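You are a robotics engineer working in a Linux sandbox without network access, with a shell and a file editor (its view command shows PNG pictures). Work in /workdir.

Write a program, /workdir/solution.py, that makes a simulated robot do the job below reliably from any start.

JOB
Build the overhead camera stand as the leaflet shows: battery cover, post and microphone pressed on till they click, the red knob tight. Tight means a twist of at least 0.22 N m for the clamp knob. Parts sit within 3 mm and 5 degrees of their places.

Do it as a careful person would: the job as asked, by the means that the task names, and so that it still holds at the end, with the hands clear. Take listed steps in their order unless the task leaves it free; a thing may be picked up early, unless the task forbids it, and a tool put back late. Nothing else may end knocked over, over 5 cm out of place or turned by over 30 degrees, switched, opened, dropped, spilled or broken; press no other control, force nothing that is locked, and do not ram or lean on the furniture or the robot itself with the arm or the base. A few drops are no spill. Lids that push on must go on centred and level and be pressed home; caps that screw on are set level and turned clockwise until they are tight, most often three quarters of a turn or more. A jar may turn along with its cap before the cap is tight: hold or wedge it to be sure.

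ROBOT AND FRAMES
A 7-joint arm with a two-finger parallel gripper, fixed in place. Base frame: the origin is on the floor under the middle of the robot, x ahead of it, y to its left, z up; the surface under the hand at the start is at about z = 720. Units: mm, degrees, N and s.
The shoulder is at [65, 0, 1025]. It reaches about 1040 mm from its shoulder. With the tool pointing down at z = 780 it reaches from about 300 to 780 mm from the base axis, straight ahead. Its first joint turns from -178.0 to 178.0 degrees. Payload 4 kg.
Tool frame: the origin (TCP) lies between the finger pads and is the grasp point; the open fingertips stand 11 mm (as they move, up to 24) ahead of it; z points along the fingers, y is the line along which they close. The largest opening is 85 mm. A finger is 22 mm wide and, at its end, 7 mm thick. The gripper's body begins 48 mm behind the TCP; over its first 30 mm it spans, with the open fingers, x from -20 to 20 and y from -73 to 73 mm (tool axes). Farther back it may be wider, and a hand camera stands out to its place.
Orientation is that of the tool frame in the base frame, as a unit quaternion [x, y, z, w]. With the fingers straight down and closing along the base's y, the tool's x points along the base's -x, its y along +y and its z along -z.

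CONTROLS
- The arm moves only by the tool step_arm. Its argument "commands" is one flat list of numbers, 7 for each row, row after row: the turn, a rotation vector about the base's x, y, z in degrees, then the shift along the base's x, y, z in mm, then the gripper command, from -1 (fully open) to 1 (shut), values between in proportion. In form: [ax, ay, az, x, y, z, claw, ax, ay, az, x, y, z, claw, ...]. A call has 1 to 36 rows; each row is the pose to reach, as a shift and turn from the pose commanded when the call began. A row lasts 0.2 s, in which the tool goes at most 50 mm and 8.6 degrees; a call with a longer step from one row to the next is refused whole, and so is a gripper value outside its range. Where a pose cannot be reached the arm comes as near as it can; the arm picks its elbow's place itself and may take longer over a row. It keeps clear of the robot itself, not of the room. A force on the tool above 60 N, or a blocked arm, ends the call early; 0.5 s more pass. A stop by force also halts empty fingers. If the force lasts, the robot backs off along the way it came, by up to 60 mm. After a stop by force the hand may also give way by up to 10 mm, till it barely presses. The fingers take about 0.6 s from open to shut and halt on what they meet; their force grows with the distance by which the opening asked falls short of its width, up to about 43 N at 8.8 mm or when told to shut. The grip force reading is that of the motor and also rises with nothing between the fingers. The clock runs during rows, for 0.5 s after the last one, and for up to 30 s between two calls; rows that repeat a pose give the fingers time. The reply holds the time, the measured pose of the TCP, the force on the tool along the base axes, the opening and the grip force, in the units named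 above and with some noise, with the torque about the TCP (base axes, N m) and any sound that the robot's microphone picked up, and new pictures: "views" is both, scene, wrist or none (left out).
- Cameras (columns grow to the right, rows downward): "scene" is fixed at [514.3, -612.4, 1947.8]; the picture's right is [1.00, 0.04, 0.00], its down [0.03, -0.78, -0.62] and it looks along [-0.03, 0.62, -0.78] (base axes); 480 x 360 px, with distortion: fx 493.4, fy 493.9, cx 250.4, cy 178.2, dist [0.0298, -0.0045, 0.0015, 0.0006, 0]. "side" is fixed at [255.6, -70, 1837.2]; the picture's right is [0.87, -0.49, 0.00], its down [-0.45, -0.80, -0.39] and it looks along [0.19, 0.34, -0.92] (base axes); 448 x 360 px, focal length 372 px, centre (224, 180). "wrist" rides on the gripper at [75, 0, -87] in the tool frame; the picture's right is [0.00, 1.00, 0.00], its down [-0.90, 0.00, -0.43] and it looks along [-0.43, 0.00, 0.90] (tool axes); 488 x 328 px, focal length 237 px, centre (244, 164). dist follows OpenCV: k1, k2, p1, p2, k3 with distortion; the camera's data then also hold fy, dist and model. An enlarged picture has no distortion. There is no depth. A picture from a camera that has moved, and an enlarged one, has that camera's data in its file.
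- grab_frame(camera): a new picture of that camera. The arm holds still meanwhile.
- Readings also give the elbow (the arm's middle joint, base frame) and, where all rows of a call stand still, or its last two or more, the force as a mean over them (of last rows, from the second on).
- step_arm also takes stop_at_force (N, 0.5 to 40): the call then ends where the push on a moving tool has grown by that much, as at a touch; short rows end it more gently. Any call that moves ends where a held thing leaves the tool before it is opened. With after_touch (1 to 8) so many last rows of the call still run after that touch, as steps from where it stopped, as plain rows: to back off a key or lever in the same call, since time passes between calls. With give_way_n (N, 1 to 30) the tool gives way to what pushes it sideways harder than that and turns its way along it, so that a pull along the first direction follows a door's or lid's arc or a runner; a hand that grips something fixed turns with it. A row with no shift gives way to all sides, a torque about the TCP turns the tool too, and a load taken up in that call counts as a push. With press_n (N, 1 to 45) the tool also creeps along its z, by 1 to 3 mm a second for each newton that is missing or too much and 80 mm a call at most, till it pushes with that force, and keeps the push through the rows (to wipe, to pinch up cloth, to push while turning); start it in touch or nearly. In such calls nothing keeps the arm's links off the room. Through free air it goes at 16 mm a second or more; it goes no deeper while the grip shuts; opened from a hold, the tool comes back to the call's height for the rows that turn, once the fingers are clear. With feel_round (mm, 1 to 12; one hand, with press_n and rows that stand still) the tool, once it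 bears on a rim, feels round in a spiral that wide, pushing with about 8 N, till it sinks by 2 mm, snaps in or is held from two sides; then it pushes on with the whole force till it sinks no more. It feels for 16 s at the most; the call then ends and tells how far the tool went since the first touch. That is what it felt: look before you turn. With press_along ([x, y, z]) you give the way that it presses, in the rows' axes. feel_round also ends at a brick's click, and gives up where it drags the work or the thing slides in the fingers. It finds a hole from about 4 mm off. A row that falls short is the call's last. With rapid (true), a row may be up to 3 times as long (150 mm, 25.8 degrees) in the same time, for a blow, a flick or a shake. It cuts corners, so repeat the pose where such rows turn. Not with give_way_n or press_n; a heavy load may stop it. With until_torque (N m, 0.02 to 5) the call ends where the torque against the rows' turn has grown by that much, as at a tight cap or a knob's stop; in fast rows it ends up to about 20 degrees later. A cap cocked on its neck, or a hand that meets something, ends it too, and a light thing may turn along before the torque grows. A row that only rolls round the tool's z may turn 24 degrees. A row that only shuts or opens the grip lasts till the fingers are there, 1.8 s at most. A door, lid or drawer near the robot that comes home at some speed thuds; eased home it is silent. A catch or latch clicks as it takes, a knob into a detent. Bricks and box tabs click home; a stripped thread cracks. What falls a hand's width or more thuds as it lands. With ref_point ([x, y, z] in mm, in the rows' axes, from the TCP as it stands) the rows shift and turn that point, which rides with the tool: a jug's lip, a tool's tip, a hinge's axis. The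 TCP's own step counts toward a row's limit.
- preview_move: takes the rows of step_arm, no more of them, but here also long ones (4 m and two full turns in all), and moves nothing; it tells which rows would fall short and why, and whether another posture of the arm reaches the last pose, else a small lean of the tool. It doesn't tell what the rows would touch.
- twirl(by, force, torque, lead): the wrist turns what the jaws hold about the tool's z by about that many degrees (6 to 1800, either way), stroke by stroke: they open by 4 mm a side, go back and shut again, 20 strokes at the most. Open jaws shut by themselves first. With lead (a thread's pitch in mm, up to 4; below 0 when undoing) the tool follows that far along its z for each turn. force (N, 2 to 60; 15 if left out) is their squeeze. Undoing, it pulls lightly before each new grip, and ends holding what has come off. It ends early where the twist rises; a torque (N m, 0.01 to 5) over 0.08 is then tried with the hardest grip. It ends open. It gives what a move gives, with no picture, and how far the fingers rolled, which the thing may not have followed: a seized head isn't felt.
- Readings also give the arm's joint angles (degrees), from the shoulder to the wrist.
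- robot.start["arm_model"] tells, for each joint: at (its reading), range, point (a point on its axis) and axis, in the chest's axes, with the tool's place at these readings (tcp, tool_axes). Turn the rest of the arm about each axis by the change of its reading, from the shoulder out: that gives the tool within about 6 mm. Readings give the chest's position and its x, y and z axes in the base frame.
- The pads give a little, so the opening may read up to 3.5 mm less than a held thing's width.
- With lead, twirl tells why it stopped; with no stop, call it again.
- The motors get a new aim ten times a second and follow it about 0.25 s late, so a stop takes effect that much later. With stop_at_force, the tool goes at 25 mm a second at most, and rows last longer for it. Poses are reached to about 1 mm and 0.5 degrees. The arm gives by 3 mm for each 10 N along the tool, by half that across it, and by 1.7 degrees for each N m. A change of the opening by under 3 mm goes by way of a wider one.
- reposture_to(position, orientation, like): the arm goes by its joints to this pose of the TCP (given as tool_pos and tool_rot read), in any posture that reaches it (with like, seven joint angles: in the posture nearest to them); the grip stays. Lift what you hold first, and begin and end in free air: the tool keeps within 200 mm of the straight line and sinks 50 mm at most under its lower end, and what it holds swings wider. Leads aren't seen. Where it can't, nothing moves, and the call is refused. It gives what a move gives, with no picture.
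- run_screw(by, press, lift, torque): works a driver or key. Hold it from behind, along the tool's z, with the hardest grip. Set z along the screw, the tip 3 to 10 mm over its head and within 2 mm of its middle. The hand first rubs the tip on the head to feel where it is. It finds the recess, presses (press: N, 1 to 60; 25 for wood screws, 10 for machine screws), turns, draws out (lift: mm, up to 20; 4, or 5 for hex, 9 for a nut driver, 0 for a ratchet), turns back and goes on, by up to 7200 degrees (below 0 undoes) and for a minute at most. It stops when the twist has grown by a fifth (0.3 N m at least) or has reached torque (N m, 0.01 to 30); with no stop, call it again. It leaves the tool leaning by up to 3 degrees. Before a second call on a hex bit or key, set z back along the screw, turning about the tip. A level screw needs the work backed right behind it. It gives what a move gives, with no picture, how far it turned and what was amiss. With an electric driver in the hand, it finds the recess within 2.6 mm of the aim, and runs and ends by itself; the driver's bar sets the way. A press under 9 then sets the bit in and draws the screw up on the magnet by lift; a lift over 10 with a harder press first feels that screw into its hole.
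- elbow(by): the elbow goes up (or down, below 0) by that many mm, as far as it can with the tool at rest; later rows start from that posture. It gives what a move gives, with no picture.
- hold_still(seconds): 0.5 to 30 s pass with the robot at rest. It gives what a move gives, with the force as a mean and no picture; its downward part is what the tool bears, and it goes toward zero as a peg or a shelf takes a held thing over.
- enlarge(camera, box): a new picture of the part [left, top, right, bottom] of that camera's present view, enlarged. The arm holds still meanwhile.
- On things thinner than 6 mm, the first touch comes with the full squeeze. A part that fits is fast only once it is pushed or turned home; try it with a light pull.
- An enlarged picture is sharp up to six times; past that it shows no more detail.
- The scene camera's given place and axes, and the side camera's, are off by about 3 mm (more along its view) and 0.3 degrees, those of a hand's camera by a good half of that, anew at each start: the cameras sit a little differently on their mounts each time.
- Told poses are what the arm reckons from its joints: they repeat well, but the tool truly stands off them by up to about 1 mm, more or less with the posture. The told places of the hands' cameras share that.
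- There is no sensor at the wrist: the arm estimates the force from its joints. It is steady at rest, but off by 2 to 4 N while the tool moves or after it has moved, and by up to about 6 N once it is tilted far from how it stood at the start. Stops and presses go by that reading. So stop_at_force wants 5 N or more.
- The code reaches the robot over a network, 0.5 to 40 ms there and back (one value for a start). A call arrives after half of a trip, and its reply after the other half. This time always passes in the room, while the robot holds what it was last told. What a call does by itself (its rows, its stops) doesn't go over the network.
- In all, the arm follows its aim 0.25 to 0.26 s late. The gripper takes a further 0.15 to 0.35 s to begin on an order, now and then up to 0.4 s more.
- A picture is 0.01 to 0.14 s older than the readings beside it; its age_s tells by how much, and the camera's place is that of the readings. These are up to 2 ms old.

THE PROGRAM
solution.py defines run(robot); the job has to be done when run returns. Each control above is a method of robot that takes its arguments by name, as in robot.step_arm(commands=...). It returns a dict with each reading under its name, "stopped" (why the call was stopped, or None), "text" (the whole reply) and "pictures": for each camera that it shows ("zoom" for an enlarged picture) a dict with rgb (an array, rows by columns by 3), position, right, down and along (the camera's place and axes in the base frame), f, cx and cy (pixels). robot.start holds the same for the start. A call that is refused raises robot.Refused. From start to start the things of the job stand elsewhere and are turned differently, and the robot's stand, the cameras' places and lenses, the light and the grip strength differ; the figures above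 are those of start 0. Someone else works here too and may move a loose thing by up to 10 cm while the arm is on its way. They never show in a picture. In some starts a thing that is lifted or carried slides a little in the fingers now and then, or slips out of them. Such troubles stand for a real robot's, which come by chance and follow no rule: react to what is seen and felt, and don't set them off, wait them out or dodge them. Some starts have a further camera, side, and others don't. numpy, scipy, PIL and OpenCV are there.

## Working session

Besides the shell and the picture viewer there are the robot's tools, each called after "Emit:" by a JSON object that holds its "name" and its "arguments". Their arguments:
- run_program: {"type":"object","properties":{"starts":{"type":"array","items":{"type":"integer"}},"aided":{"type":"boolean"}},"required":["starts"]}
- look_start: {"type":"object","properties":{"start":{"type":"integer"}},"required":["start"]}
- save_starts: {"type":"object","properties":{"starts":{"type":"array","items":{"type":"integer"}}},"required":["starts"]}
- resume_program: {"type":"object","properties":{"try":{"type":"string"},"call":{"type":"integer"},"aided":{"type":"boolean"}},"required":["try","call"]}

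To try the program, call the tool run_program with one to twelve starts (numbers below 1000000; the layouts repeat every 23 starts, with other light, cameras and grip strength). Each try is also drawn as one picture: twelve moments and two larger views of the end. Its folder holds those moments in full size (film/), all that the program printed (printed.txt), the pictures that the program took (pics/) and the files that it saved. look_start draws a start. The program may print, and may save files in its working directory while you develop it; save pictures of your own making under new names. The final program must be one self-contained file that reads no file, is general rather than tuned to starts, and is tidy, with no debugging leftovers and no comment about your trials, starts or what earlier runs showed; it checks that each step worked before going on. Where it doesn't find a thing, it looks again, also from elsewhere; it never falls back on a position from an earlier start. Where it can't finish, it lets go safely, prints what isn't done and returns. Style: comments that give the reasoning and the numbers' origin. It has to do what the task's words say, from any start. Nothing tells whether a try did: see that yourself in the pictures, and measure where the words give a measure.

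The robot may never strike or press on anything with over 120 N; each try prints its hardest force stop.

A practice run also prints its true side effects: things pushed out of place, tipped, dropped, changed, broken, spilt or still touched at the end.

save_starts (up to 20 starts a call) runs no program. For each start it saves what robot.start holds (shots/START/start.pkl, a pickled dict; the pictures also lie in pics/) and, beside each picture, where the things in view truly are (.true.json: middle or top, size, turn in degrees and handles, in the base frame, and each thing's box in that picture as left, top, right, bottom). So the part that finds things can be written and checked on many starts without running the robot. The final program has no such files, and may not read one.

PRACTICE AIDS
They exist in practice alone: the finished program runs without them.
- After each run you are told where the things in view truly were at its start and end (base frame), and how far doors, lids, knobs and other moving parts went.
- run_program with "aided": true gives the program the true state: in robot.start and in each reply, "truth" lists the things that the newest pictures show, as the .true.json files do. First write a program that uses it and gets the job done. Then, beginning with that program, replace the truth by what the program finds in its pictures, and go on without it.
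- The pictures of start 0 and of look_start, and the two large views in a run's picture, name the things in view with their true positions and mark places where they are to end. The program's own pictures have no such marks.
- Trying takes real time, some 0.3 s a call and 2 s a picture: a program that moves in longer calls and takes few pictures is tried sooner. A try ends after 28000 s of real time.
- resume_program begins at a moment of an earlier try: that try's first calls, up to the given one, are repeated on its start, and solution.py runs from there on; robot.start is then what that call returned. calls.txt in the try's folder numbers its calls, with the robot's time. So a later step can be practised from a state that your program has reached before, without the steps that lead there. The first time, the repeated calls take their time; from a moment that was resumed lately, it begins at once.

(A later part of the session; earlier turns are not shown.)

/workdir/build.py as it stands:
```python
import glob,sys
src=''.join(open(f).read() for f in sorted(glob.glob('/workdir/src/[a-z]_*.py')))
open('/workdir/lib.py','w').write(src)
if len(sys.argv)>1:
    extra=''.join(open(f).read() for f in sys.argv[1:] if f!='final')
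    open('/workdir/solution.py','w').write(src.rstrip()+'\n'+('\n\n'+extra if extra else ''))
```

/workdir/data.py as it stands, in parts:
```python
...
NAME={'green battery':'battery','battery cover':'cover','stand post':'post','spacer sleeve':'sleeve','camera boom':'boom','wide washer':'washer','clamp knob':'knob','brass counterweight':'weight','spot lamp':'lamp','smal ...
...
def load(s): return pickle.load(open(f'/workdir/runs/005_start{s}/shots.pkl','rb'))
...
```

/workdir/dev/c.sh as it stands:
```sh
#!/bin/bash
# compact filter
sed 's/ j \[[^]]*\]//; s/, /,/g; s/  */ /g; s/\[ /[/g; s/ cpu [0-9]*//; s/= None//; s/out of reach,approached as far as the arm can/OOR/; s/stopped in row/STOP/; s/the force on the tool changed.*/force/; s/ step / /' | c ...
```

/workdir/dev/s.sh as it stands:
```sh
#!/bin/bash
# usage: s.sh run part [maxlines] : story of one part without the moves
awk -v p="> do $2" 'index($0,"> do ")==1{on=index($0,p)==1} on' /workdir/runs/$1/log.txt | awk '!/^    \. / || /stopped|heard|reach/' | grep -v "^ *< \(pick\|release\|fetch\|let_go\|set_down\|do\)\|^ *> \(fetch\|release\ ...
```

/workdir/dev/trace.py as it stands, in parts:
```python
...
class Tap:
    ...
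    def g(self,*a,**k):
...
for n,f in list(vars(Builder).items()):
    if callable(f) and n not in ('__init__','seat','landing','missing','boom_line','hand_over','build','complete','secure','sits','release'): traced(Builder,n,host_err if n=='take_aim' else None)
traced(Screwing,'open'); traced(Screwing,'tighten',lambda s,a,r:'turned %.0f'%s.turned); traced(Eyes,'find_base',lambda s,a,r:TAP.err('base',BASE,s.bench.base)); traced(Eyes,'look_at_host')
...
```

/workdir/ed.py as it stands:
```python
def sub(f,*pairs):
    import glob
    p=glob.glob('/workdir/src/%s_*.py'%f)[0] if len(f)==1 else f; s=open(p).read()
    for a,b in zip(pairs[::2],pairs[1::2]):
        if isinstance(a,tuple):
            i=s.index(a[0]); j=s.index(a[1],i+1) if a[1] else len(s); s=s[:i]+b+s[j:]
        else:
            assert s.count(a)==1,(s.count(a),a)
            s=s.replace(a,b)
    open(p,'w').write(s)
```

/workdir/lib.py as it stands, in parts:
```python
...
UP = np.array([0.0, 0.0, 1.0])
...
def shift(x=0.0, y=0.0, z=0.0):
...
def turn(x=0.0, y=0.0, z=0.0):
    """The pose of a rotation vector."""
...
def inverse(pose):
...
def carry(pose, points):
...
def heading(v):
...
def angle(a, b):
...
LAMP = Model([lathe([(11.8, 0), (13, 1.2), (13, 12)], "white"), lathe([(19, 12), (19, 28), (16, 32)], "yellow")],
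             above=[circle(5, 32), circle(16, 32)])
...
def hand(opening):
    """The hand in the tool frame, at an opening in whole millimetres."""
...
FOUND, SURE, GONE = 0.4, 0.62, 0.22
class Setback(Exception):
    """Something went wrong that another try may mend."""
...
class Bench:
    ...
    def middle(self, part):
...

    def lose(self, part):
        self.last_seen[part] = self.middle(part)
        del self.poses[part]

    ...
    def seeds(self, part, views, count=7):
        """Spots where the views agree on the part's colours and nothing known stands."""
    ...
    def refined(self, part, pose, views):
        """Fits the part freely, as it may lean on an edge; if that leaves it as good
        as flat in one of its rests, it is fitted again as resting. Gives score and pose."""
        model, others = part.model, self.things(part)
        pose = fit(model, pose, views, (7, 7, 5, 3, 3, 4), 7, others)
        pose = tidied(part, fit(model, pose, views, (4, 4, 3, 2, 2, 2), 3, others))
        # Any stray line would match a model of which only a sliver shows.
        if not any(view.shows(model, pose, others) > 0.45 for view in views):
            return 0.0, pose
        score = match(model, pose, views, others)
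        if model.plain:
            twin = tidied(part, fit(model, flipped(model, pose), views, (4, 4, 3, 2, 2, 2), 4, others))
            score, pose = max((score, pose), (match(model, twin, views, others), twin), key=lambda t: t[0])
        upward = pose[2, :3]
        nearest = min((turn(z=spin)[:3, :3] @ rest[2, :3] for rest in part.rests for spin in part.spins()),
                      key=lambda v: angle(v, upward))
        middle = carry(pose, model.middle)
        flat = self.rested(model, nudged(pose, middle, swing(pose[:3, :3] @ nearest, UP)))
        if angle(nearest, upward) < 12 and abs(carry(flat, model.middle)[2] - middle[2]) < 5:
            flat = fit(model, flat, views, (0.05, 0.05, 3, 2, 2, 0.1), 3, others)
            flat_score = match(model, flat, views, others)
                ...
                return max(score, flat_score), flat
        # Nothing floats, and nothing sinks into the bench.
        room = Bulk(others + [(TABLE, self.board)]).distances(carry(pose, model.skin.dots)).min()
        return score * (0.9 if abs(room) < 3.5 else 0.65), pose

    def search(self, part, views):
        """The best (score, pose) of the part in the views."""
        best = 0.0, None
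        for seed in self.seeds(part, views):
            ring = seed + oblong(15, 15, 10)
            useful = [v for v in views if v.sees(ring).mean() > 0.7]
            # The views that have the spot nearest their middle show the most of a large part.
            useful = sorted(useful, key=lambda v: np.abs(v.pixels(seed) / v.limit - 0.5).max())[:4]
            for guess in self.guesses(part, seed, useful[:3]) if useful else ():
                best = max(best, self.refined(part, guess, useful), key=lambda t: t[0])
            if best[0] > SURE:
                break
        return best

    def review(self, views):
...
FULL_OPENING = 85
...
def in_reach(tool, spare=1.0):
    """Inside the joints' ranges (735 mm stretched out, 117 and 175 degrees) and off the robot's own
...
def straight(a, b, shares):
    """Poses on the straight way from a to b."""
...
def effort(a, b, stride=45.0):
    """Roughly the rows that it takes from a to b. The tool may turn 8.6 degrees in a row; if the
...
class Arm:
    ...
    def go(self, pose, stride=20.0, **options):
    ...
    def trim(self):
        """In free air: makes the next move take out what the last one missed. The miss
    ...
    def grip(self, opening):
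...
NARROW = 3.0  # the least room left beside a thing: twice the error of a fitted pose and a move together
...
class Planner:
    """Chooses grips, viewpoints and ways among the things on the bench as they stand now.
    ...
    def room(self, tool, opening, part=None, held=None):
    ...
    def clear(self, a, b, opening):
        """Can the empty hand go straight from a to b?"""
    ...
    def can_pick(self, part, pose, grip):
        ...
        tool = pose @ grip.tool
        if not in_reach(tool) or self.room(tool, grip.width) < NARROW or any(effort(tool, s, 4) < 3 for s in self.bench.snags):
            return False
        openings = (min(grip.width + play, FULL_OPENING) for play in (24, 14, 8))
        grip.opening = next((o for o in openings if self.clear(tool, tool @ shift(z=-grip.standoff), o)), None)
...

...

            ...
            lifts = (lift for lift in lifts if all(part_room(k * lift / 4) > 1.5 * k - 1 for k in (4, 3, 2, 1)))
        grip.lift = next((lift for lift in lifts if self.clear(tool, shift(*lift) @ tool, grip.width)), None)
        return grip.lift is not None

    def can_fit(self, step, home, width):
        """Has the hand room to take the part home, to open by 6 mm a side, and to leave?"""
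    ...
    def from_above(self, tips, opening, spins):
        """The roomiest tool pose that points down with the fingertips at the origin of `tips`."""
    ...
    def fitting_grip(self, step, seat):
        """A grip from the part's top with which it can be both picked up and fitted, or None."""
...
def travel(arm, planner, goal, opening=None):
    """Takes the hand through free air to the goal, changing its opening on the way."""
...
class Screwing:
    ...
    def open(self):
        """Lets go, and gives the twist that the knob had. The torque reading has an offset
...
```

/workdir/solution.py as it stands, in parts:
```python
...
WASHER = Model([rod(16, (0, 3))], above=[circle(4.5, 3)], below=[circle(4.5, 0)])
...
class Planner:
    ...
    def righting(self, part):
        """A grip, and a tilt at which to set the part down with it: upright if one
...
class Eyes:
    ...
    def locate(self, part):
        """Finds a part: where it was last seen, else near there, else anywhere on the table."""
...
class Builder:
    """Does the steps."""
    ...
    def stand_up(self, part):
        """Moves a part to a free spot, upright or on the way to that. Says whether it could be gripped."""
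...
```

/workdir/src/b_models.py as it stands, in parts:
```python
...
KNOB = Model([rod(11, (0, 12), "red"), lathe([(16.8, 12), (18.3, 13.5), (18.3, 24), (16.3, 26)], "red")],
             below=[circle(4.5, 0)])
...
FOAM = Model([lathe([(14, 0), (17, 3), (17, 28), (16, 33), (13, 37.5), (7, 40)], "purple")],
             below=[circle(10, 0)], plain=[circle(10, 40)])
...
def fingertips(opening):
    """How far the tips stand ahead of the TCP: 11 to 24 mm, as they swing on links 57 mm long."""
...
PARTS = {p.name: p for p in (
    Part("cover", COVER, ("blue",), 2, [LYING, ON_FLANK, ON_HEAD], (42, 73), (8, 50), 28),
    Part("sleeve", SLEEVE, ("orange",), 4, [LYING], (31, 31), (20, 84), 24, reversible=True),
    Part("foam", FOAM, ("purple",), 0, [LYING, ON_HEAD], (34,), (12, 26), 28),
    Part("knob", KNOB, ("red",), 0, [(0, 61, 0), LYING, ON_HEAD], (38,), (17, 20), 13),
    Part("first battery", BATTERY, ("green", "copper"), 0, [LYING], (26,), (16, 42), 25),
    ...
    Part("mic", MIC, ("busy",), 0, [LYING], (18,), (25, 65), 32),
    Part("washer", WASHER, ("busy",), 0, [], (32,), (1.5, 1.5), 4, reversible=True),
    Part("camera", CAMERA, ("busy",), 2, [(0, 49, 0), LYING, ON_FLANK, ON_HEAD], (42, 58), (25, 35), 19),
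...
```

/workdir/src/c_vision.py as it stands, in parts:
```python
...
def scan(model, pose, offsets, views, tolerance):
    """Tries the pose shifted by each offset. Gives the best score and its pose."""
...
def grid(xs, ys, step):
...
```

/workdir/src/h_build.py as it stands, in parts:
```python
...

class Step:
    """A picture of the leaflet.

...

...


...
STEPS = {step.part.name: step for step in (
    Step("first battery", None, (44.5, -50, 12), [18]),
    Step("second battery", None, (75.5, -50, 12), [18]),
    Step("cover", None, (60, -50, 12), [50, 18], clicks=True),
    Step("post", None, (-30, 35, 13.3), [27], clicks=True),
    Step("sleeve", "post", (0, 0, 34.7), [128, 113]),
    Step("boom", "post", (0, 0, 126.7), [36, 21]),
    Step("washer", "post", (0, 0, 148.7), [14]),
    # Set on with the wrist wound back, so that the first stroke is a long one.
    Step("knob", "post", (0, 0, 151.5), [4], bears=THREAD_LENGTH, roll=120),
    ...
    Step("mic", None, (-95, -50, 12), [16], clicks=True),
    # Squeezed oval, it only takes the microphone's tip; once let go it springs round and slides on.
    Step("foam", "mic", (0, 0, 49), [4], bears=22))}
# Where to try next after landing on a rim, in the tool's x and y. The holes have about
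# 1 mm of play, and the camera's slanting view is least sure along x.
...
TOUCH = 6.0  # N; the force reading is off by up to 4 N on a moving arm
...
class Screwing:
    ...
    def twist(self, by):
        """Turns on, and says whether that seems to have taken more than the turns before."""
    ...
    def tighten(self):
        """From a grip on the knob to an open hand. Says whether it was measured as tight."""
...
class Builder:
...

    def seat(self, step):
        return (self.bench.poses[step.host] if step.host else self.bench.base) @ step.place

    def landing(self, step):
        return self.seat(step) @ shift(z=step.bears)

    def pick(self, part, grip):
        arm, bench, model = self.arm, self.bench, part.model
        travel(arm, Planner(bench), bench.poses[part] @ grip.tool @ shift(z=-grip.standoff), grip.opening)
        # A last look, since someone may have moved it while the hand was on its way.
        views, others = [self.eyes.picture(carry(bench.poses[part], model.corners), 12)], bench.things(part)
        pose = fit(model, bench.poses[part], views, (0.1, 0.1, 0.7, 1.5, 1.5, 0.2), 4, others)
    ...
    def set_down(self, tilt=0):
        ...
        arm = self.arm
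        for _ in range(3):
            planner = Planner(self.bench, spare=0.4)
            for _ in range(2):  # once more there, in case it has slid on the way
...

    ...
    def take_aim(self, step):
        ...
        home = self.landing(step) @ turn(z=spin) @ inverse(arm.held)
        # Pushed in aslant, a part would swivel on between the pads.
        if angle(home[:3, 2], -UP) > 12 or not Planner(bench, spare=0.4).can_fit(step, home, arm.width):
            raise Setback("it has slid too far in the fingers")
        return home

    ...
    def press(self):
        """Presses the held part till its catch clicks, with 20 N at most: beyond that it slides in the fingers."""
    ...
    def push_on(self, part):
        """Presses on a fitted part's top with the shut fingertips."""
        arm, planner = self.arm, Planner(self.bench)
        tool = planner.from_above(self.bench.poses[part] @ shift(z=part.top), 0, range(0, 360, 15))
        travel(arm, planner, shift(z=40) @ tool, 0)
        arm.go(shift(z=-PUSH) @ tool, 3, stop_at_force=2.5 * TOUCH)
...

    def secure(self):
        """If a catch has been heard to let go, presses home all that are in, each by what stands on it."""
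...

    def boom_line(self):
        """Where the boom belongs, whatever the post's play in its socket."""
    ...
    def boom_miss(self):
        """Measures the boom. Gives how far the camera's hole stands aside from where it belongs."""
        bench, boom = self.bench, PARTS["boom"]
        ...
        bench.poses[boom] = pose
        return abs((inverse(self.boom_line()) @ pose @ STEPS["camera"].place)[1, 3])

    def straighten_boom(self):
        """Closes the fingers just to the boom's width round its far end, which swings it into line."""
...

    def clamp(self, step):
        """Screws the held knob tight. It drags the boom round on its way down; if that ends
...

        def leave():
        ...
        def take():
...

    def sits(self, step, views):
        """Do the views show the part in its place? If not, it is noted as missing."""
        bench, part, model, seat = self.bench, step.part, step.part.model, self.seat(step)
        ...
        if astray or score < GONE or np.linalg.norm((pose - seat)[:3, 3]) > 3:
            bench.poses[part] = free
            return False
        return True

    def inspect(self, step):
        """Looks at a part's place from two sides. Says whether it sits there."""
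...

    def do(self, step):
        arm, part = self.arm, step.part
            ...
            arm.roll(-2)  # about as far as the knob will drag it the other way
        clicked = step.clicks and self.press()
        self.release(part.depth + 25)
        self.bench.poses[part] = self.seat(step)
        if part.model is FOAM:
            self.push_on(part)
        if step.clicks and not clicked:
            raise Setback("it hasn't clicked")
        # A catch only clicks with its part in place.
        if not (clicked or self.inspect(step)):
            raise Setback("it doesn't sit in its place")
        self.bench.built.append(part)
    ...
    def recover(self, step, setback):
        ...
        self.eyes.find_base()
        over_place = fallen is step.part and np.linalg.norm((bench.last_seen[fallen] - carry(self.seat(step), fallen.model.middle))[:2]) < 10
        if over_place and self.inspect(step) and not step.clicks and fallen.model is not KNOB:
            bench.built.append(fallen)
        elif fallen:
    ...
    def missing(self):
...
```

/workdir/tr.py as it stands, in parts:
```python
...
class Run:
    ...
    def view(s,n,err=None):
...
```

View /workdir/tmp/v.png

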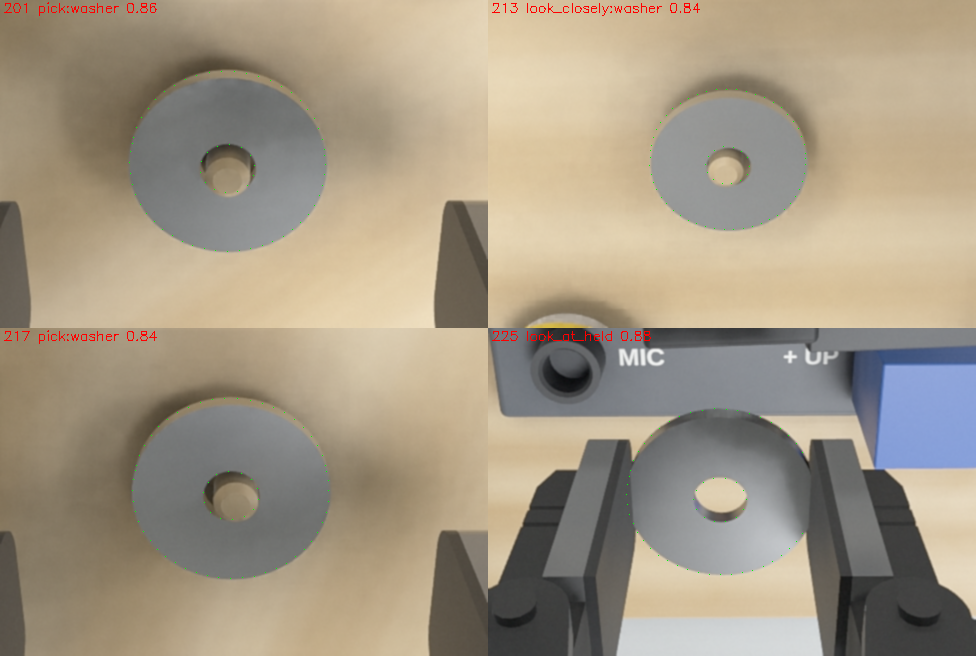

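```bash
cd /workdir && grep -h "## foam" runs/020_start1/log.txt runs/020_start10/log.txt | dev/c.sh 200; sed -n 50,70p dev/x1.py; for r in 018_start1 018_start2 018_start3 018_start7; do grep -A9 "> lower foam" runs/$r/log.txt | grep -v "^    \. .* step [234] " | head -4 | dev/c.sh 110;  grep -c "foam.*slipped\|foam.*no longer" runs/$r/printed.txt; done
```

```text
## foam 29 (29.4,1.7) False left 40.3 [-0.4,0.1,0.1] 31.4 4.1 ['pop']
## foam 29 (27.6,2.4) False left 44.4 [1.3,2.4,-1.8] 27.6 2.0 []
## foam 27 (27.2,1.7) True left 2.0 [-2.3,2.9,5.4] 27.2 2.5 []
## foam 25 (24.0,5.6) False left 44.6 [-1.2,3.0,-1.5] 24.0 5.3 []
## foam 21 (22.8,7.3) False left 43.6 [1.0,1.7,-0.5] 22.8 6.9 []
            b.fetch(S['foam']); w=arm.reading['width'],arm.reading['finger_force']; home=b.take_aim(S['foam']); ok=b.lower(S['foam'],home); r=arm.reading
            left=(arm.pose-home)[2,3]; peek(b.eyes)
            if ok: arm.go(shift(z=45)@home,4)
            TAP.log('## foam',FOAM_GRIP,w,ok,'left %.1f'%left,r['wrist_force'],r['width'],r['finger_force'],arm.sounds)
            b.set_down()
        attempt(trial)
 > lower foam [301.7 446.9 835.6]/132 @ 702
 ! lower SETBACK there is no free way for the hand
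! do SETBACK there is no free way for the hand
> let_go there is no free way for the hand @ 702
0
 > lower foam [536.7 155. 828.9]/179 @ 686
 . 690 16 6.0 t 1140.9 [535.7,154.9,845.1] F [0.5,-0.1,-0.7] Mz 0.12 w 31.6 1.3 STOP 11: the held thing left t
 ! lower SETBACK STOP 11: the held thing left the tool; the commanded pose is now the measured one
! do SETBACK STOP 11: the held thing left the tool; the commanded pose is now the measured one
0
 > lower foam [374.1 311.3 833.2]/179 @ 542
 . 546 16 6.0 t 906.9 [374.1,311.7,835.5] F [-0.8,1.1,5.4] Mz -0.28 w 31.7 2.5 
 < lower foam = True 
 > release 53 @ 546
0
 > lower foam [336. 408.7 839. ]/132 @ 446
 ! lower SETBACK there is no free way for the hand
! do SETBACK there is no free way for the hand
> let_go there is no free way for the hand @ 446
0
```

```bash
cd /workdir && for r in 020_start1 020_start10; do grep -A7 "> lower foam" runs/$r/log.txt | grep  "lower foam \[\| 6.0 t\| 12.0 t" | dev/c.sh 110; done
```

```text
> lower foam [304. 453.6 828.5]/179 @ 344
 . 348 16 6.0 t 562.7 [304.1,454.6,848.9] F [-1.6,-0.4,0.3] Mz -0.06 w 29.4 1.5 STOP 11: force
 . 349 14 12.0 t 566.0 [303.7,454.3,833.0] F [-1.3,-0.3,6.7] Mz -0.04 w 31.7 5.3 
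> lower foam [410. 345.6 829.5]/179 @ 364
 . 368 16 6.0 t 595.8 [410.3,346.0,852.8] F [-0.6,1.8,-1.2] Mz -0.13 w 27.6 2.3 STOP 10: force
> lower foam [410.2 346.4 830.1]/179 @ 393
 . 397 16 6.0 t 631.3 [409.8,346.9,851.9] F [0.2,1.5,0.6] Mz -0.05 w 27.2 1.8 STOP 11: force
 . 398 15 12.0 t 634.8 [408.9,346.4,832.1] F [-2.3,2.9,5.4] Mz 0.12 w 27.2 2.5 
> lower foam [409.6 345.7 829.3]/179 @ 422
 . 426 16 6.0 t 670.4 [409.0,345.7,853.4] F [-1.1,5.1,0.6] Mz -0.01 w 23.6 5.4 STOP 10: force
> lower foam [410. 346.4 829. ]/179 @ 450
 . 454 16 6.0 t 704.6 [410.0,346.7,853.6] F [-0.6,1.7,2.0] Mz 0.08 w 22.8 6.9 STOP 10: force
```

```bash
cd /workdir && for r in 5 9 27; do grep -B1 "< boom_miss\|< inspect boom" runs/021_start$r/log.txt | dev/c.sh 100 | paste - -;  grep "< take_aim \(washer\|knob\)" runs/021_start$r/log.txt | dev/c.sh 120; done; grep -A32 "> straighten_boom" runs/021_start27/log.txt | dev/c.sh 100 | head -34
```

```text
 match boom 0.71 ERR [1.5 0.4 -0.5] tilt 4.7/5 yaw -48.3/-48.0	 < inspect boom = True 
--	 . 409 19 t 730.8 [432.7,447.1,1077.4] F [1.0,0.2,1.3] Mz 0.1 w 48.3 0.1 
 < boom_miss = 8.18 	--
 . 440 11 t 792.6 [367.5,385.0,1056.0] F [1.0,0.6,-1.5] Mz 0.1 w 48.3 0.0 	 < boom_miss = 1.18 
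 < take_aim washer = [410.4 466.2 916.4]/180 ERR [2.2 -0.4 0.3] tilt 0.4/0 yaw -46.1/132.0
 < take_aim knob = [409.1 465.8 939. ]/180 ERR [0.9 -0.8 0.3] tilt 0.3/0 yaw -46.2/132.0
 match boom 0.76 ERR [-0.6 0.1 -0.5] tilt 4.9/5 yaw -45.5/-45.0	 < inspect boom = True 
--	 . 351 8 t 641.2 [498.9,302.1,1049.4] F [2.7,-0.7,-0.8] Mz 0.1 w 48.0 0.0 
 < boom_miss = 1.08 	
 < take_aim washer = [550.5 394.5 916.8]/179 ERR [-0.4 0.5 1.1] tilt 0.4/0 yaw -45.2/-45.0
 < take_aim knob = [550.6 395.7 941.3]/180 ERR [-1.1 1.6 1.1] tilt 0.4/0 yaw -45.2/-45.0
 match boom 0.67 ERR [-0.7 -0.7 -1.1] tilt 4.6/5 yaw -45.2/-45.0	 < inspect boom = True 
--	 . 362 14 t 719.6 [493.7,227.2,1068.6] F [-1.0,1.1,1.3] Mz -0.03 w 48.6 0.0 
 < boom_miss = 2.13 	--
 . 398 14 t 793.1 [495.4,227.3,1067.7] F [-0.8,1.3,0.6] Mz 0.06 w 48.3 0.0 	 < boom_miss = 1.50 
 < take_aim washer = [515.8 290. 917.1]/179 ERR [0.7 -0.3 0.9] tilt 0.0/0 yaw -45.1/-45.0
 < take_aim knob = [515.1 289.4 941.9]/179 ERR [0.4 0.7 0.9] tilt 0.0/0 yaw -45.1/-45.0
 > straighten_boom @ 369
 . 370 30 t 744.4 [603.9,202.4,935.8] F [-0.5,0.2,0.2] Mz 0.07 w 85.1 0.0 
 . 371 5 t 746.1 [604.6,202.3,915.9] F [-0.6,0.4,0.3] Mz 0.22 w 85.1 0.1 
 . 372 6 6.0 t 748.1 [604.4,202.0,895.3] F [0.2,-0.1,0.5] Mz 0.17 w 85.1 0.1 
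 . 373 2 t 749.6 [604.4,202.0,895.4] F [0.1,-0.3,0.4] Mz 0.2 w 66.6 0.1 
 . 374 2 t 751.1 [604.4,202.0,895.4] F [0.6,0.2,0.1] Mz 0.18 w 58.2 0.0 
 . 375 2 t 752.6 [604.4,201.9,895.4] F [0.5,-0.2,0.0] Mz 0.19 w 50.6 0.0 
 . 376 2 t 754.0 [604.4,202.0,895.4] F [0.3,-0.4,-0.1] Mz 0.13 w 64.3 0.0 
 . 377 5 t 755.7 [604.2,202.1,935.8] F [-1.2,-1.0,-0.5] Mz 0.16 w 64.3 0.0 
 < straighten_boom  
 . 378 21 t 760.7 [514.8,289.7,974.1] F [0.5,-1.0,0.0] Mz 0.05 w 56.3 0.0 
 . 379 7 t 762.8 [515.2,289.6,933.8] F [1.0,-0.5,1.4] Mz 0.11 w 56.3 0.1 
 . 380 2 t 764.7 [515.6,289.7,934.2] F [3.3,-0.3,1.0] Mz 0.09 w 38.1 39.9 
 . 381 3 t 766.0 [515.6,289.7,934.1] F [1.8,-2.2,9.3] Mz 0.09 yaw 85.7 w 38.1 39.8 
 . 382 3 t 767.3 [515.7,289.7,934.1] F [-0.7,-1.4,8.6] Mz 0.12 yaw 75.6 w 38.1 39.9 
 . 383 3 t 768.6 [515.6,289.7,934.0] F [0.0,-1.1,9.6] Mz 0.2 yaw 65.7 w 38.1 40.2 
 . 384 3 t 770.0 [515.6,289.8,934.0] F [-1.8,-2.5,9.3] Mz 0.19 yaw 55.7 w 38.1 40.0 
 . 385 3 t 771.3 [515.6,289.7,934.0] F [0.3,-0.3,8.1] Mz 0.13 yaw 45.6 w 38.1 39.7 
 . 386 3 t 772.6 [515.6,289.9,933.9] F [-0.9,-1.8,8.4] Mz 0.24 yaw 35.7 w 38.1 40.2 
 . 387 3 t 774.3 [515.5,289.8,933.9] F [-1.2,-1.4,9.2] Mz 0.17 yaw 25.8 w 38.1 39.7 
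 . 388 3 t 775.6 [515.6,289.8,933.9] F [-0.3,-1.6,7.0] Mz 0.35 yaw 15.7 w 38.1 39.5 
 . 389 3 t 777.0 [515.5,289.8,933.9] F [0.0,-1.5,8.3] Mz 0.34 yaw 6.3 w 38.1 39.6 
 . 390 2 t 778.9 [515.4,289.8,933.8] F [0.5,-0.9,0.2] Mz 0.07 yaw 6.3 w 48.3 0.0 
 < open = 0.27 
 . 391 1 t 779.9 [515.6,289.7,934.1] F [0.4,-0.1,0.5] Mz 0.12 yaw 5.4 w 48.3 0.0 
 . 392 2 t 781.9 [515.6,289.8,934.0] F [0.1,-0.2,0.1] Mz 0.11 yaw 5.4 w 38.1 39.9 
 . 393 3 t 783.2 [515.6,290.0,934.0] F [-2.2,-1.8,9.8] Mz 0.56 yaw -5.8 w 38.1 39.4 
 . 394 2 t 785.2 [515.6,289.8,934.0] F [1.1,1.0,0.0] Mz 0.06 yaw -5.8 w 48.3 0.1 
 < open = 0.50 
 < tighten = True turned 2202
 . 395 4 t 786.8 [515.2,289.9,974.3] F [-0.2,-1.1,0.2] Mz 0.01 w 48.3 0.0 
 > boom_miss @ 395
 . 396 4 t 788.7 [552.9,258.0,1076.9] F [-0.3,-0.3,-0.1] Mz 0.11 w 48.3 0.0 
```

```bash
cd /workdir && cat > t8.py <<'EOF'
import pickle,sys
from data import NAME
for name in sys.argv[1:]:
    d=pickle.load(open(f'runs/{name}/trace.pkl','rb')); last=None; print(name); cur={}
    for c in d['shots']:
        for t in c['truth'] or []:
            if t['name'] in NAME or t['name']=='camera stand base': cur[NAME.get(t['name'],'base')]=t
        if 'base' not in cur: continue
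        row=tuple((k,(cur[k]['yaw']-cur['base']['yaw']+45)%90-45) for k,z in (('post',820),('sleeve',820),('boom',880)) if k in cur and cur[k]['centre'][2]>z)
        if row!=last: print(' ',c['n'],c['tag'].split('/')[0],c['tag'].split('/')[-1],row); last=row
EOF
python3 t8.py 021_start5 021_start27 021_start9 | tr -d "(),'"; grep -A12 "> lower boom" runs/021_start5/log.txt | dev/c.sh 100
```

```text
021_start5
  8 calibrate calibrate 
  165 do:post look_at_held post -11.0
  167 do:post look_at_held post 14.0
  174 do:post look_closely:post 
  184 do:post look_at_host post -4.0
  215 do:sleeve look_closely:sleeve post -3.0
  225 do:sleeve look_at_host:post post -3.0 sleeve 0.0
  236 do:sleeve inspect:sleeve post -3.0 sleeve -1.0
  250 do:boom look_at_host:post post -3.0 sleeve -1.0 boom 0.0
  259 do:boom look_at_host:post post -3.0 sleeve -1.0 boom -1.0
  270 do:boom inspect:boom post -3.0 sleeve -1.0 boom -3.0
  408 do:knob boom_miss post -3.0 sleeve -1.0 boom -4.0
  439 do:knob boom_miss post -3.0 sleeve -2.0 boom -1.0
021_start27
  9 calibrate calibrate 
  135 do:post look_at_host post 0.0
  157 do:sleeve look_at_host:post post 0.0 sleeve 0.0
  168 do:sleeve inspect:sleeve post 0.0 sleeve 1.0
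  182 do:boom look_at_host:post post 0.0 sleeve 1.0 boom 0.0
  361 do:knob boom_miss post 0.0 sleeve 0.0 boom -1.0
021_start9
  8 calibrate calibrate 
  152 do:post look_at_host post 1.0
  165 do:sleeve look_closely:sleeve post 0.0
  175 do:sleeve look_at_host:post post 0.0 sleeve 0.0
  200 do:boom look_at_host:post post 0.0 sleeve 0.0 boom 0.0
  350 do:knob boom_miss post 0.0 sleeve -1.0 boom -1.0
 > lower boom [410.5 466. 898.5]/180 @ 252
 . 253 3 t 412.6 [410.2,466.0,954.4] F [0.4,-1.5,-0.7] Mz 0.07 w 36.0 39.7 
 . 254 3 t 413.9 [411.1,466.1,946.7] F [0.5,-0.3,0.6] Mz 0.29 w 36.0 40.0 
 . 255 3 t 415.2 [410.5,465.5,938.7] F [0.5,-0.5,0.6] Mz 0.42 w 36.0 39.5 
 . 256 23 6.0 t 419.7 [410.2,466.2,917.0] F [-0.3,-0.8,2.1] Mz 0.09 w 36.0 40.1 STOP 19: force
 . 257 4 t 421.7 [410.0,466.0,953.5] F [0.1,0.9,-2.7] Mz -0.1 w 36.0 39.5 
 < lower boom = False 
 > take_aim boom @ 257
 . 258 3 t 423.0 [378.3,434.0,952.7] F [1.6,0.8,-1.4] Mz -0.02 w 36.0 40.1 
 match post 0.61 ERR [-0. -0.2 0.3] tilt 0.7/0 yaw -46.0/132.0
 < look_at_host post  
 match boom 0.82 ERR [0. -0.3 -0.1] tilt 0.3/0 yaw -46.1/-46.0
 match boom 0.82 ERR [-0. -0.3 0. ] tilt 0.3/0 yaw -46.1/-46.0
--
 > lower boom [408.7 466. 898.3]/180 @ 261
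 . 262 3 t 425.4 [408.7,465.2,954.1] F [-0.1,-0.3,-0.4] Mz -0.04 w 36.0 39.5 
 . 263 3 t 426.7 [408.9,466.1,946.6] F [-0.2,-0.3,1.4] Mz 0.17 w 36.0 40.0 
 . 264 3 t 428.0 [409.0,466.3,937.4] F [-0.2,-0.1,2.7] Mz 0.18 w 36.0 39.7 
 . 265 23 6.0 t 433.3 [409.4,465.7,899.6] F [2.2,1.0,2.0] Mz 0.17 w 36.0 39.9 
 < lower boom = True 
 . 266 1 t 434.2 [409.7,465.8,899.1] F [2.6,1.1,2.7] Mz 0.02 w 36.0 39.5 
 . 267 2 t 435.7 [407.7,465.7,899.6] F [-0.1,0.0,1.2] Mz 0.0 w 50.3 0.1 
 . 268 3 t 437.0 [408.3,466.1,943.8] F [1.1,0.5,-0.3] Mz 0.09 w 50.3 0.1 
 > inspect boom @ 268
 . 269 5 t 438.9 [423.6,442.2,1076.3] F [0.4,0.2,0.4] Mz 0.09 w 50.3 0.0 
 . 271 8 t 441.8 [362.3,363.2,1046.6] F [1.0,0.7,-2.1] Mz 0.08 w 50.3 0.0 
 match boom 0.71 ERR [1.4 0.4 -0.5] tilt 4.7/5 yaw -48.2/-48.0
```

```bash
cd /workdir && M=" zzz" dev/s.sh 021_start5 post 75 | grep -v "fitting_grip\|look_at_host\|> take_aim" | cut -c1-125; grep -B12 "< boom_miss = 8.18" runs/021_start5/log.txt | dev/c.sh 100;  python3 tr.py 021_start5 165 167 -408 -410
```

```text
> do post @ 154
 match post 0.64 ERR [2.4 0.3 -0.2] tilt 0.3/0 yaw 34.6/124.0
 match post 0.64 ERR [2.5 0.3 -0.1] tilt 0.0/0 yaw 34.6/124.0
 < look_closely post = True 
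 > stand_up post @ 158
 < righting post = grip(pitch 10 tcp [-0. -2. 122.] open 44 lift [0. 0. 35.]) 0 
 > pick post grip(pitch 10 tcp [-0. -2. 122.] open 44 lift [0. 0. 35.]) @ 158
 match post 0.69 ERR [1.9 -0.2 -0.1] tilt 0.1/0 yaw 34.4/124.0
 > set_down 0 @ 164
 match post 0.73 ERR [1.4 -0.5 0.3] tilt 0.2/0 yaw 34.4/124.0
 match post 0.75 ERR [1.3 -0.4 1.7] tilt 0.6/0 yaw 34.4/124.0
 < look_at_held  held [20.3 0.7 121.1] [-10. -0.6]
 match post 0.68 ERR [1.3 -0.7 -0.9] tilt 0.6/0 yaw 59.4/149.0
 match post 0.68 ERR [1.6 -1. 1.6] tilt 0.4/0 yaw 59.5/149.0
 < look_at_held  held [19.5 0.2 121.3] [-9.4 -0.5]
 < stand_up post = True 
 match post 0.65 ERR [1.4 0.3 1.7] tilt 0.2/0 yaw 60.4/150.0
 match post 0.66 ERR [1.4 0.3 -0. ] tilt 0.0/0 yaw 60.1/150.0
 < look_closely post = True 
 > pick post grip(pitch 0 tcp [0. 0. 142.] open 44 lift [0. 0. 35.]) @ 176
 match post 0.79 ERR [1.1 0.8 -0. ] tilt 0.1/0 yaw 59.9/150.0
 match base 0.72 ERR [1.5 -0.3 -0.4] tilt 0.1/0 yaw -45.0/-45.0
 match post 0.39 ERR [0.2 -1.3 35.9] tilt 1.2/1 yaw 44.8/131.0
 match post 0.46 ERR [1.8 -0.1 32.3] tilt 3.2/1 yaw 44.8/131.0
 match post 0.70 ERR [1.6 -0.3 3.6] tilt 0.4/1 yaw 44.6/131.0
 < look_at_held  held [1.8 0.8 174. ] [0.3 -0. ]
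 < take_aim post = [408.4 464.5 918.8]/180 ERR [1.5 -0.3 -0.4] tilt 0.1/0 yaw -45.0/-45.0
 > lower post [408.4 464.5 918.8]/180 @ 186
 . 190 step 17 6.0 t 315.3 [408.0,464.8,945.9] F [0.5,-0.6,1.8] w 7.5 40.0 stopped in row 8: the force on the tool changed by
 < lower post = False 
 match base 0.67 ERR [1.7 -0.2 -0.4] tilt 0.1/0 yaw -45.0/-45.0
 match post 0.72 ERR [2. 0. 3.4] tilt 0.3/0 yaw 44.9/131.0
 match post 0.72 ERR [1.7 -0.3 2.3] tilt 0.3/0 yaw 44.9/131.0
 < look_at_held  held [2.5 2.1 174.2] [0. -0.2]
 < take_aim post = [408.1 465.2 919. ]/180 ERR [1.7 -0.2 -0.4] tilt 0.1/0 yaw -45.0/-45.0
 > lower post [408.1 465.2 919. ]/180 @ 195
 . 199 step 17 6.0 t 325.3 [407.9,464.9,945.5] F [1.5,0.0,-1.3] w 7.5 40.1 stopped in row 10: the force on the tool changed b
 < lower post = False 
 match base 0.66 ERR [1.7 -0.3 -0.4] tilt 0.1/0 yaw -45.0/-45.0
 match post 0.74 ERR [1.7 0.1 3.6] tilt 0.4/0 yaw 44.9/131.0
 match post 0.75 ERR [1.4 -0.3 4.2] tilt 0.3/0 yaw 44.9/131.0
 < look_at_held  held [3.4 1.4 174.3] [-0.3 -0.1]
 < take_aim post = [408.3 464.8 919.2]/180 ERR [1.7 -0.3 -0.4] tilt 0.1/0 yaw -45.0/-45.0
 > lower post [409. 465.5 919.2]/180 @ 204
 . 208 step 17 6.0 t 335.8 [409.4,464.8,922.6] F [-0.5,-0.8,1.0] w 7.5 39.8 stopped in row 15: the force on the tool changed 
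 < lower post = True 
 > press @ 209
 < press = True 
```

View /workdir/tmp/v.png

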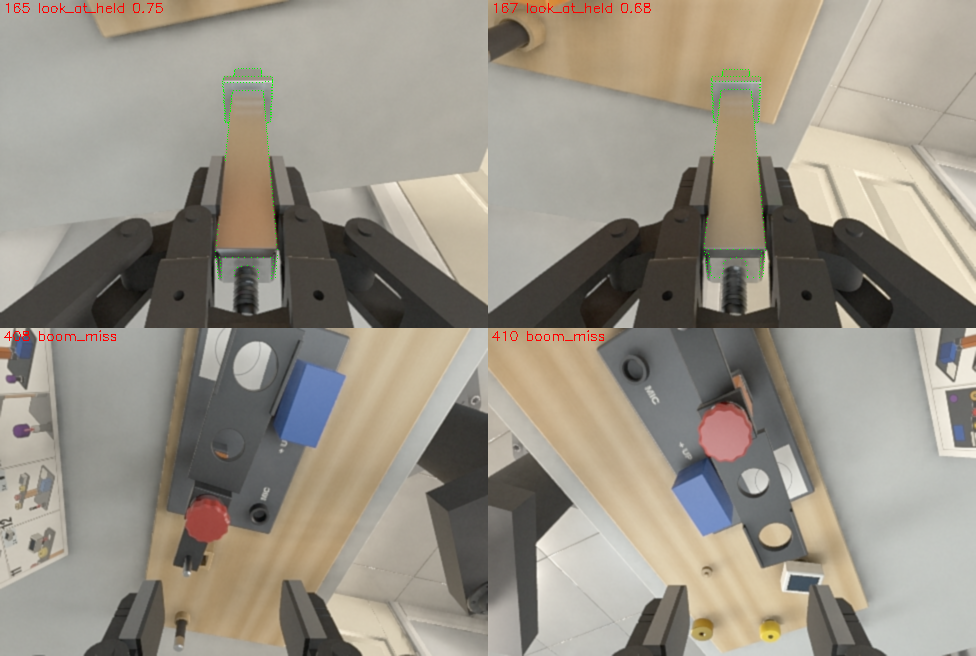

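```bash
cd /workdir && grep -n "painted" src/*.py | wc -l && grep -n "self.seat(\|self.landing(\|STEPS" src/*.py dev/trace.py | wc -l && sed -n 1,30p src/a_geom.py && cp -r src bak/src_021
```

```text
6
18
"""Builds the overhead camera stand, step by step as its leaflet shows.

Every part has a small 3D model. The models are searched for in pictures by
colour and outline and then fitted to the edges, which gives a part's full pose
to a few tenths of a millimetre: loose, in the hand, or in its place. The same
models, with one of the hand, are used to choose grips and ways that touch
nothing else. A part that lies or is out of the upright hand's reach is first
stood on a free spot. Each part is lowered by touch, pressed or screwed where the
job says so, and looked at again before the next one is fetched.

Units: mm, degrees, N. A pose is a 4 x 4 matrix into the robot's base frame.
"""
import contextlib
import functools
import itertools
import re

import cv2
import numpy as np
from scipy.spatial import cKDTree
from scipy.spatial.transform import Rotation

UP = np.array([0.0, 0.0, 1.0])


# ---------------------------------------------------------------- geometry

def unit(v):
    return v / np.maximum(np.linalg.norm(v, axis=-1, keepdims=True), 1e-9)
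```

```bash
cd /workdir && cat > tmp/q.py <<'EOF'
from ed import sub
import re
h=open('src/h_build.py').read()
i=h.index('class Step:'); j=h.index('# Where to try next')
steps=h[i:j]; h=h[:i]+h[j:]
h=h.replace('''    def seat(self, step):
        return (self.bench.poses[step.host] if step.host else self.bench.base) @ step.place

''','').replace('self.seat(','self.bench.seat(')
open('src/h_build.py','w').write(h)
steps=steps.replace('''    Step("washer", "post", (0, 0, 148.7), [14]),
''','''    # The fingertips stand 5 mm past it, so it slides the last of the way by itself.
    Step("washer", "post", (0, 0, 148.7), [9.5], bears=4.5),
''').replace("# Squeezed oval, it only takes the microphone's tip; once let go it springs round and slides on.","# Squeezed oval, it only takes the microphone's tip unless it is pushed.")
b=open('src/b_models.py').read().rstrip()+'\n\n\n'+steps.rstrip()+'\n\n\n'
open('src/b_models.py','w').write(b)
sub('b','(32,), (1.5, 1.5), 4, reversible','(32,), (1.5, 1.5), 8, reversible')
sub('d','''    def lose(self, part):''','''    def seat(self, step):
        return (self.poses[step.host] if step.host else self.base) @ step.place

    def over_seat(self, part, middle):
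        """With its middle there, could the part be on its way into its place?"""
        step = STEPS[part.name]
        if step.host and step.host not in self.built:
            return False
        return np.linalg.norm((middle - carry(self.seat(step), part.model.middle))[:2]) < 12

    def lose(self, part):''',
'''        # Nothing floats, and nothing sinks into the bench.
''','''        # Nothing floats, and nothing sinks into another thing, but at its own place: the models have no holes.
''',
'(0.9 if abs(room) < 3.5 else 0.65)','(0.9 if abs(room) < 3.5 or self.over_seat(part, middle) else 0.65)',
'''        best = 0.0, None
        for seed in self.seeds(part, views):
''','''        best = 0.0, None
        if views and part in self.last_seen and self.over_seat(part, self.last_seen[part]):
            step = STEPS[part.name]  # it may be stuck at any height on its way in
            heights = np.arange(0, step.bears + step.entries[0] + 4, 3)
            offsets = (grid((-6, 6), (-6, 6), 3).reshape(-1, 1, 3) + heights[:, None] * UP).reshape(-1, 3)
            best = self.refined(part, scan(part.model, self.seat(step), offsets, views, 1.6)[1], views)
        for seed in self.seeds(part, views):
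            if best[0] > SURE:
                break
''',
'''            if best[0] > SURE:
                break
        return best
''','''        return best
''')
sub('f','''        if not in_reach(tool) or self.room(tool, grip.width) < NARROW or any(effort(tool, s, 4) < 3 for s in self.bench.snags):
            return False
''','''        eased = shift(z=2) @ tool  # as they shut, the fingertips may bear lightly on the bench
        if not in_reach(tool) or self.room(eased, grip.width) < NARROW:
            return False
        if any(effort(tool, snag, 4) < 3 for snag in self.bench.snags):
            return False
''','if self.clear(tool, shift(*lift) @ tool, grip.width)','if self.clear(eased, shift(*lift) @ tool, grip.width)')
sub('h',
'''        # Pushed in aslant, a part would swivel on between the pads.
        if angle(home[:3, 2], -UP) > 12 or not Planner(bench, spare=0.4).can_fit(step, home, arm.width):
''','''        # Pushed in aslant, a part would swivel on between the pads; held by its stud, the post would spin.
        if (angle(home[:3, 2], -UP) > 12 or arm.width < min(arm.part.widths) - 8
                or not Planner(bench, spare=0.4).can_fit(step, home, arm.width)):
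''',
'''    def secure(self):''','''    def close_round(self, tips, width):
        """Closes the fingers just to that width, with their tips at that pose. What is between them is set straight."""
        arm, planner = self.arm, Planner(self.bench)
        tool = planner.from_above(tips, width, (0, 180))
        travel(arm, planner, shift(z=50) @ tool, min(width + 35, FULL_OPENING))
        arm.go(shift(z=30) @ tool, 5)
        arm.trim()
        if not arm.go(tool, 4, stop_at_force=TOUCH):
            for play in (16, 8, 0.5, 14):  # in steps, so as not to fling it
                arm.grip(width + play)
        arm.go(shift(z=50) @ tool, 10)

    def work_down(self, step):
        """Pushes the foam home, and sets it straight if it has cocked. Gripped and
        pulled off for a new try, it would take the microphone along."""
        bench, part = self.bench, step.part
        for _ in range(3):
            seated = self.inspect(step)
            if not (seated or bench.over_seat(part, bench.middle(part))):
                return False
            if not seated:
                cocked = inverse(bench.seat(step)) @ bench.poses[part]
                tips = shift(z=cocked[2, 3] + part.top - part.depth) @ turn(z=heading(cocked[:2, 2]) + 90)
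                self.close_round(bench.seat(step) @ tips, part.widths[0])
            self.push_on(part)
            if seated:
                return True
        return self.inspect(step)

    def secure(self):''',
'''        tool = planner.from_above(self.bench.poses[part] @ shift(z=part.top), 0, range(0, 360, 15))
''','''        tool = planner.from_above(self.bench.seat(STEPS[part.name]) @ shift(z=part.top), 0, range(0, 360, 15))
''',
"Gives how far the camera's hole stands aside from where it belongs.","Gives how far the camera's hole stands to the left of where it belongs.",
'return abs((inverse(self.boom_line()) @ pose @ STEPS["camera"].place)[1, 3])','return (inverse(self.boom_line()) @ pose @ STEPS["camera"].place)[1, 3]',
('    def straighten_boom(self):','    def clamp(self, step):'),'',
('''        for _ in range(3):
            # Half of the 3 mm''','    def sits(self'),'''        lead = 1.3  # mm at the camera's hole: about as far as tightening again drags it
        for again in range(4):
            miss = self.boom_miss()
            # Of the 3 mm allowed, the camera's play in its hole takes up to 1 mm, and this measure's error 0.5.
            if abs(miss) < 1.3 and tight or again == 3:
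                break
            lead -= np.clip(miss / 2, -1, 1) if again else 0
            take()
            screwing.twist(-90)
            screwing.open()
            leave()
            self.flaws.append("the knob isn't tight")
            try:
                self.close_round(self.boom_line() @ shift(125, lead, 2), 50)
            finally:
                take()
                tight = screwing.tighten()
                self.flaws.pop()
                leave()
        if not tight:
            self.flaws.append("the knob isn't tight")
        if abs(miss) > 3:
            self.flaws.append("the boom is out of line")

''',
'''        clicked = step.clicks and self.press()
''','''        if part.model is FOAM:  # on 4 mm of the microphone it would cock
            arm.go(shift(z=5 - step.bears) @ arm.aim, 1.5, stop_at_force=2 * TOUCH)
        clicked = step.clicks and self.press()
''',
'''        if part.model is FOAM:
            self.push_on(part)
''','',
'''        if not (clicked or self.inspect(step)):
            raise Setback("it doesn't sit''','''        if not (clicked or self.settled(step)):
            raise Setback("it doesn't sit''',
'''    def do(self, step):''','''    def settled(self, step):
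        return self.work_down(step) if step.part.model is FOAM else self.inspect(step)

    def do(self, step):''',
('        over_place = fallen is step.part','            bench.built.append(fallen)'),'''        slid_in = fallen is step.part and bench.over_seat(fallen, bench.last_seen[fallen])
        if slid_in and not step.clicks and fallen.model is not KNOB and self.settled(step):
''',
'''            bench.poses[part] = free
            return False
''','''            bench.poses[part], bench.last_seen[part] = free, carry(seat, model.middle)
            return False
''',
'Do the views show the part in its place? If not, it is noted as missing.','Do the views show the part in its place? If not, its likeliest pose near there is noted.')
EOF
python3 -c "exec(open('tmp/q.py').read())" && python3 build.py && cat > tmp/q2.py <<'EOF'
from tr import *
R=Run('021_start9'); P=PARTS['foam']
b=R.bench(560,'do'); print(b.poses[P][:3,3], angle(b.poses[P][:3,2],UP))
for ns in ([n for n in R.shots if 560<n<568],[n for n in R.shots if 'look_round' in R.shots[n]['tag'].split('/')[-1] and n>560][:2]):
    V=[R.view(n) for n in ns]; s,p=b.refined(P,b.poses[P],V); print(ns,s,p[:3,3],angle(p[:3,2],UP))
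    b.last_seen[P]=b.middle(P); s,p=b.search(P,V); print(s,p[:3,3],angle(p[:3,2],UP))
# flat washer
W=PARTS['washer']; b=R.bench(230); b=R.bench([k[0] for k,v in R.states.items() if k[1]=='do' and 'boom' in v['built']][0],'do')
for pose in (b.poses[W], b.board@shift(100,-80,0), b.board@shift(100,-220,-12)):
    b.poses[W]=pose; g=Planner(b,W).fitting_grip(STEPS['washer'],b.seat(STEPS['washer'])@shift(z=4.5)); print(g and (g.tool[2,3]-fingertips(32),g.lift,g.opening))
EOF
python3 -c "exec(open('tmp/q2.py').read())"
```

```text
[444.49 381.6  808.02] 12.041353013623592
[563, 565, 567] 0.5492365740359262 [444.23 381.84 808.26] 12.010207245739261
0.5487911151379278 [444.24 381.85 808.26] 11.995433003006312
[579, 581] 0.5226482835461363 [444.3  381.87 807.88] 12.9932810624025
0.5243708254168629 [444.26 381.89 807.82] 12.911140625784531
(np.float64(-5.0000000000000036), array([ 0.,  0., 35.]), 56)
(np.float64(-0.6000000000000014), array([ 0.,  0., 35.]), 56)
(np.float64(-0.6000000000000014), array([ 0.,  0., 35.]), 56)
```

```bash
cd /workdir && cat > dev/x2.py <<'EOF'
_fetch=Builder.fetch
def fetch(s,step):
    if step.part.model is WASHER and not hasattr(s,'flat'):
        s.flat=1; s.eyes.locate(step.part); s.stand_up(step.part)
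    return _fetch(s,step)
Builder.fetch=fetch
EOF
sed -i "s/'__init__','seat','landing'/'__init__','settled','landing'/" dev/trace.py
cat > tmp/q2.py <<'EOF'
from tr import *
R=Run('021_start9'); W=PARTS['washer']; b=R.bench([k[0] for k,v in R.states.items() if k[1]=='do' and 'boom' in v['built']][0],'do')
g,t=Planner(b,W).righting(W); print(g and (g.tool,t))
print([p.name for p in PARTS.values() if b.over_seat(p,b.middle(p))])
EOF
python3 build.py dev/trace.py dev/x2.py; python3 -c "import solution; exec(open('tmp/q2.py').read())"; grep -n "self.seat\b\|straighten_boom\|[^.]seat(" solution.py | head; rm -rf runs/021_start{12,2,23,24,26,34,6,7,8}; rm -rf runs/00* runs/01[0-7]*/pics; du -sh runs
```

```text
(array([[ 0.54,  0.71,  0.45, -9.04],
       [ 0.54, -0.71,  0.45, -9.04],
       [ 0.64,  0.  , -0.77, 16.73],
       [ 0.  ,  0.  ,  0.  ,  1.  ]]), 90)
['cover', 'sleeve', 'first battery', 'second battery', 'boom', 'post']
746:    def seat(self, step):
749:    def over_seat(self, part, middle):
754:        return np.linalg.norm((middle - carry(self.seat(step), part.model.middle))[:2]) < 12
878:        return score * (0.9 if abs(room) < 3.5 or self.over_seat(part, middle) else 0.65), pose
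883:        if views and part in self.last_seen and self.over_seat(part, self.last_seen[part]):
887:            best = self.refined(part, scan(part.model, self.seat(step), offsets, views, 1.6)[1], views)
1780:            if not (seated or bench.over_seat(part, bench.middle(part))):
1938:        slid_in = fallen is step.part and bench.over_seat(fallen, bench.last_seen[fallen])
1.1G	runs
```

```bash
cd /workdir && cat > tmp/q.py <<'EOF'
from ed import sub
sub('f','''            lowest = carry(tool, hand(width).skin.dots)[:, 2].min()
''','''            lowest = carry(tool, hand(width).skin.dots)[:, 2].min()
            if model is WASHER and -12 < lowest < 2:  # the fingertips stand past it, so they get there first
                tool, lowest = shift(z=2 - lowest) @ tool, 2
''',
'''        halfway = 75 if model in (KNOB, LAMP) else 90
''','''        tilts = (0,) if model is WASHER else (0, 75) if model in (KNOB, LAMP) else (0, 90)
''','for tilt in (0, halfway) if slant','for tilt in tilts if slant')
EOF
python3 -c "exec(open('tmp/q.py').read())"; python3 build.py dev/trace.py dev/x2.py; python3 -c "import solution; exec(open('tmp/q2.py').read())"
```

```text
(array([[-0.87, -0.5 , -0.  ,  0.  ],
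       [-0.5 ,  0.87,  0.  ,  0.  ],
       [ 0.  ,  0.  , -1.  , 15.38],
       [ 0.  ,  0.  ,  0.  ,  1.  ]]), 0)
['cover', 'sleeve', 'first battery', 'second battery', 'boom', 'post']
```

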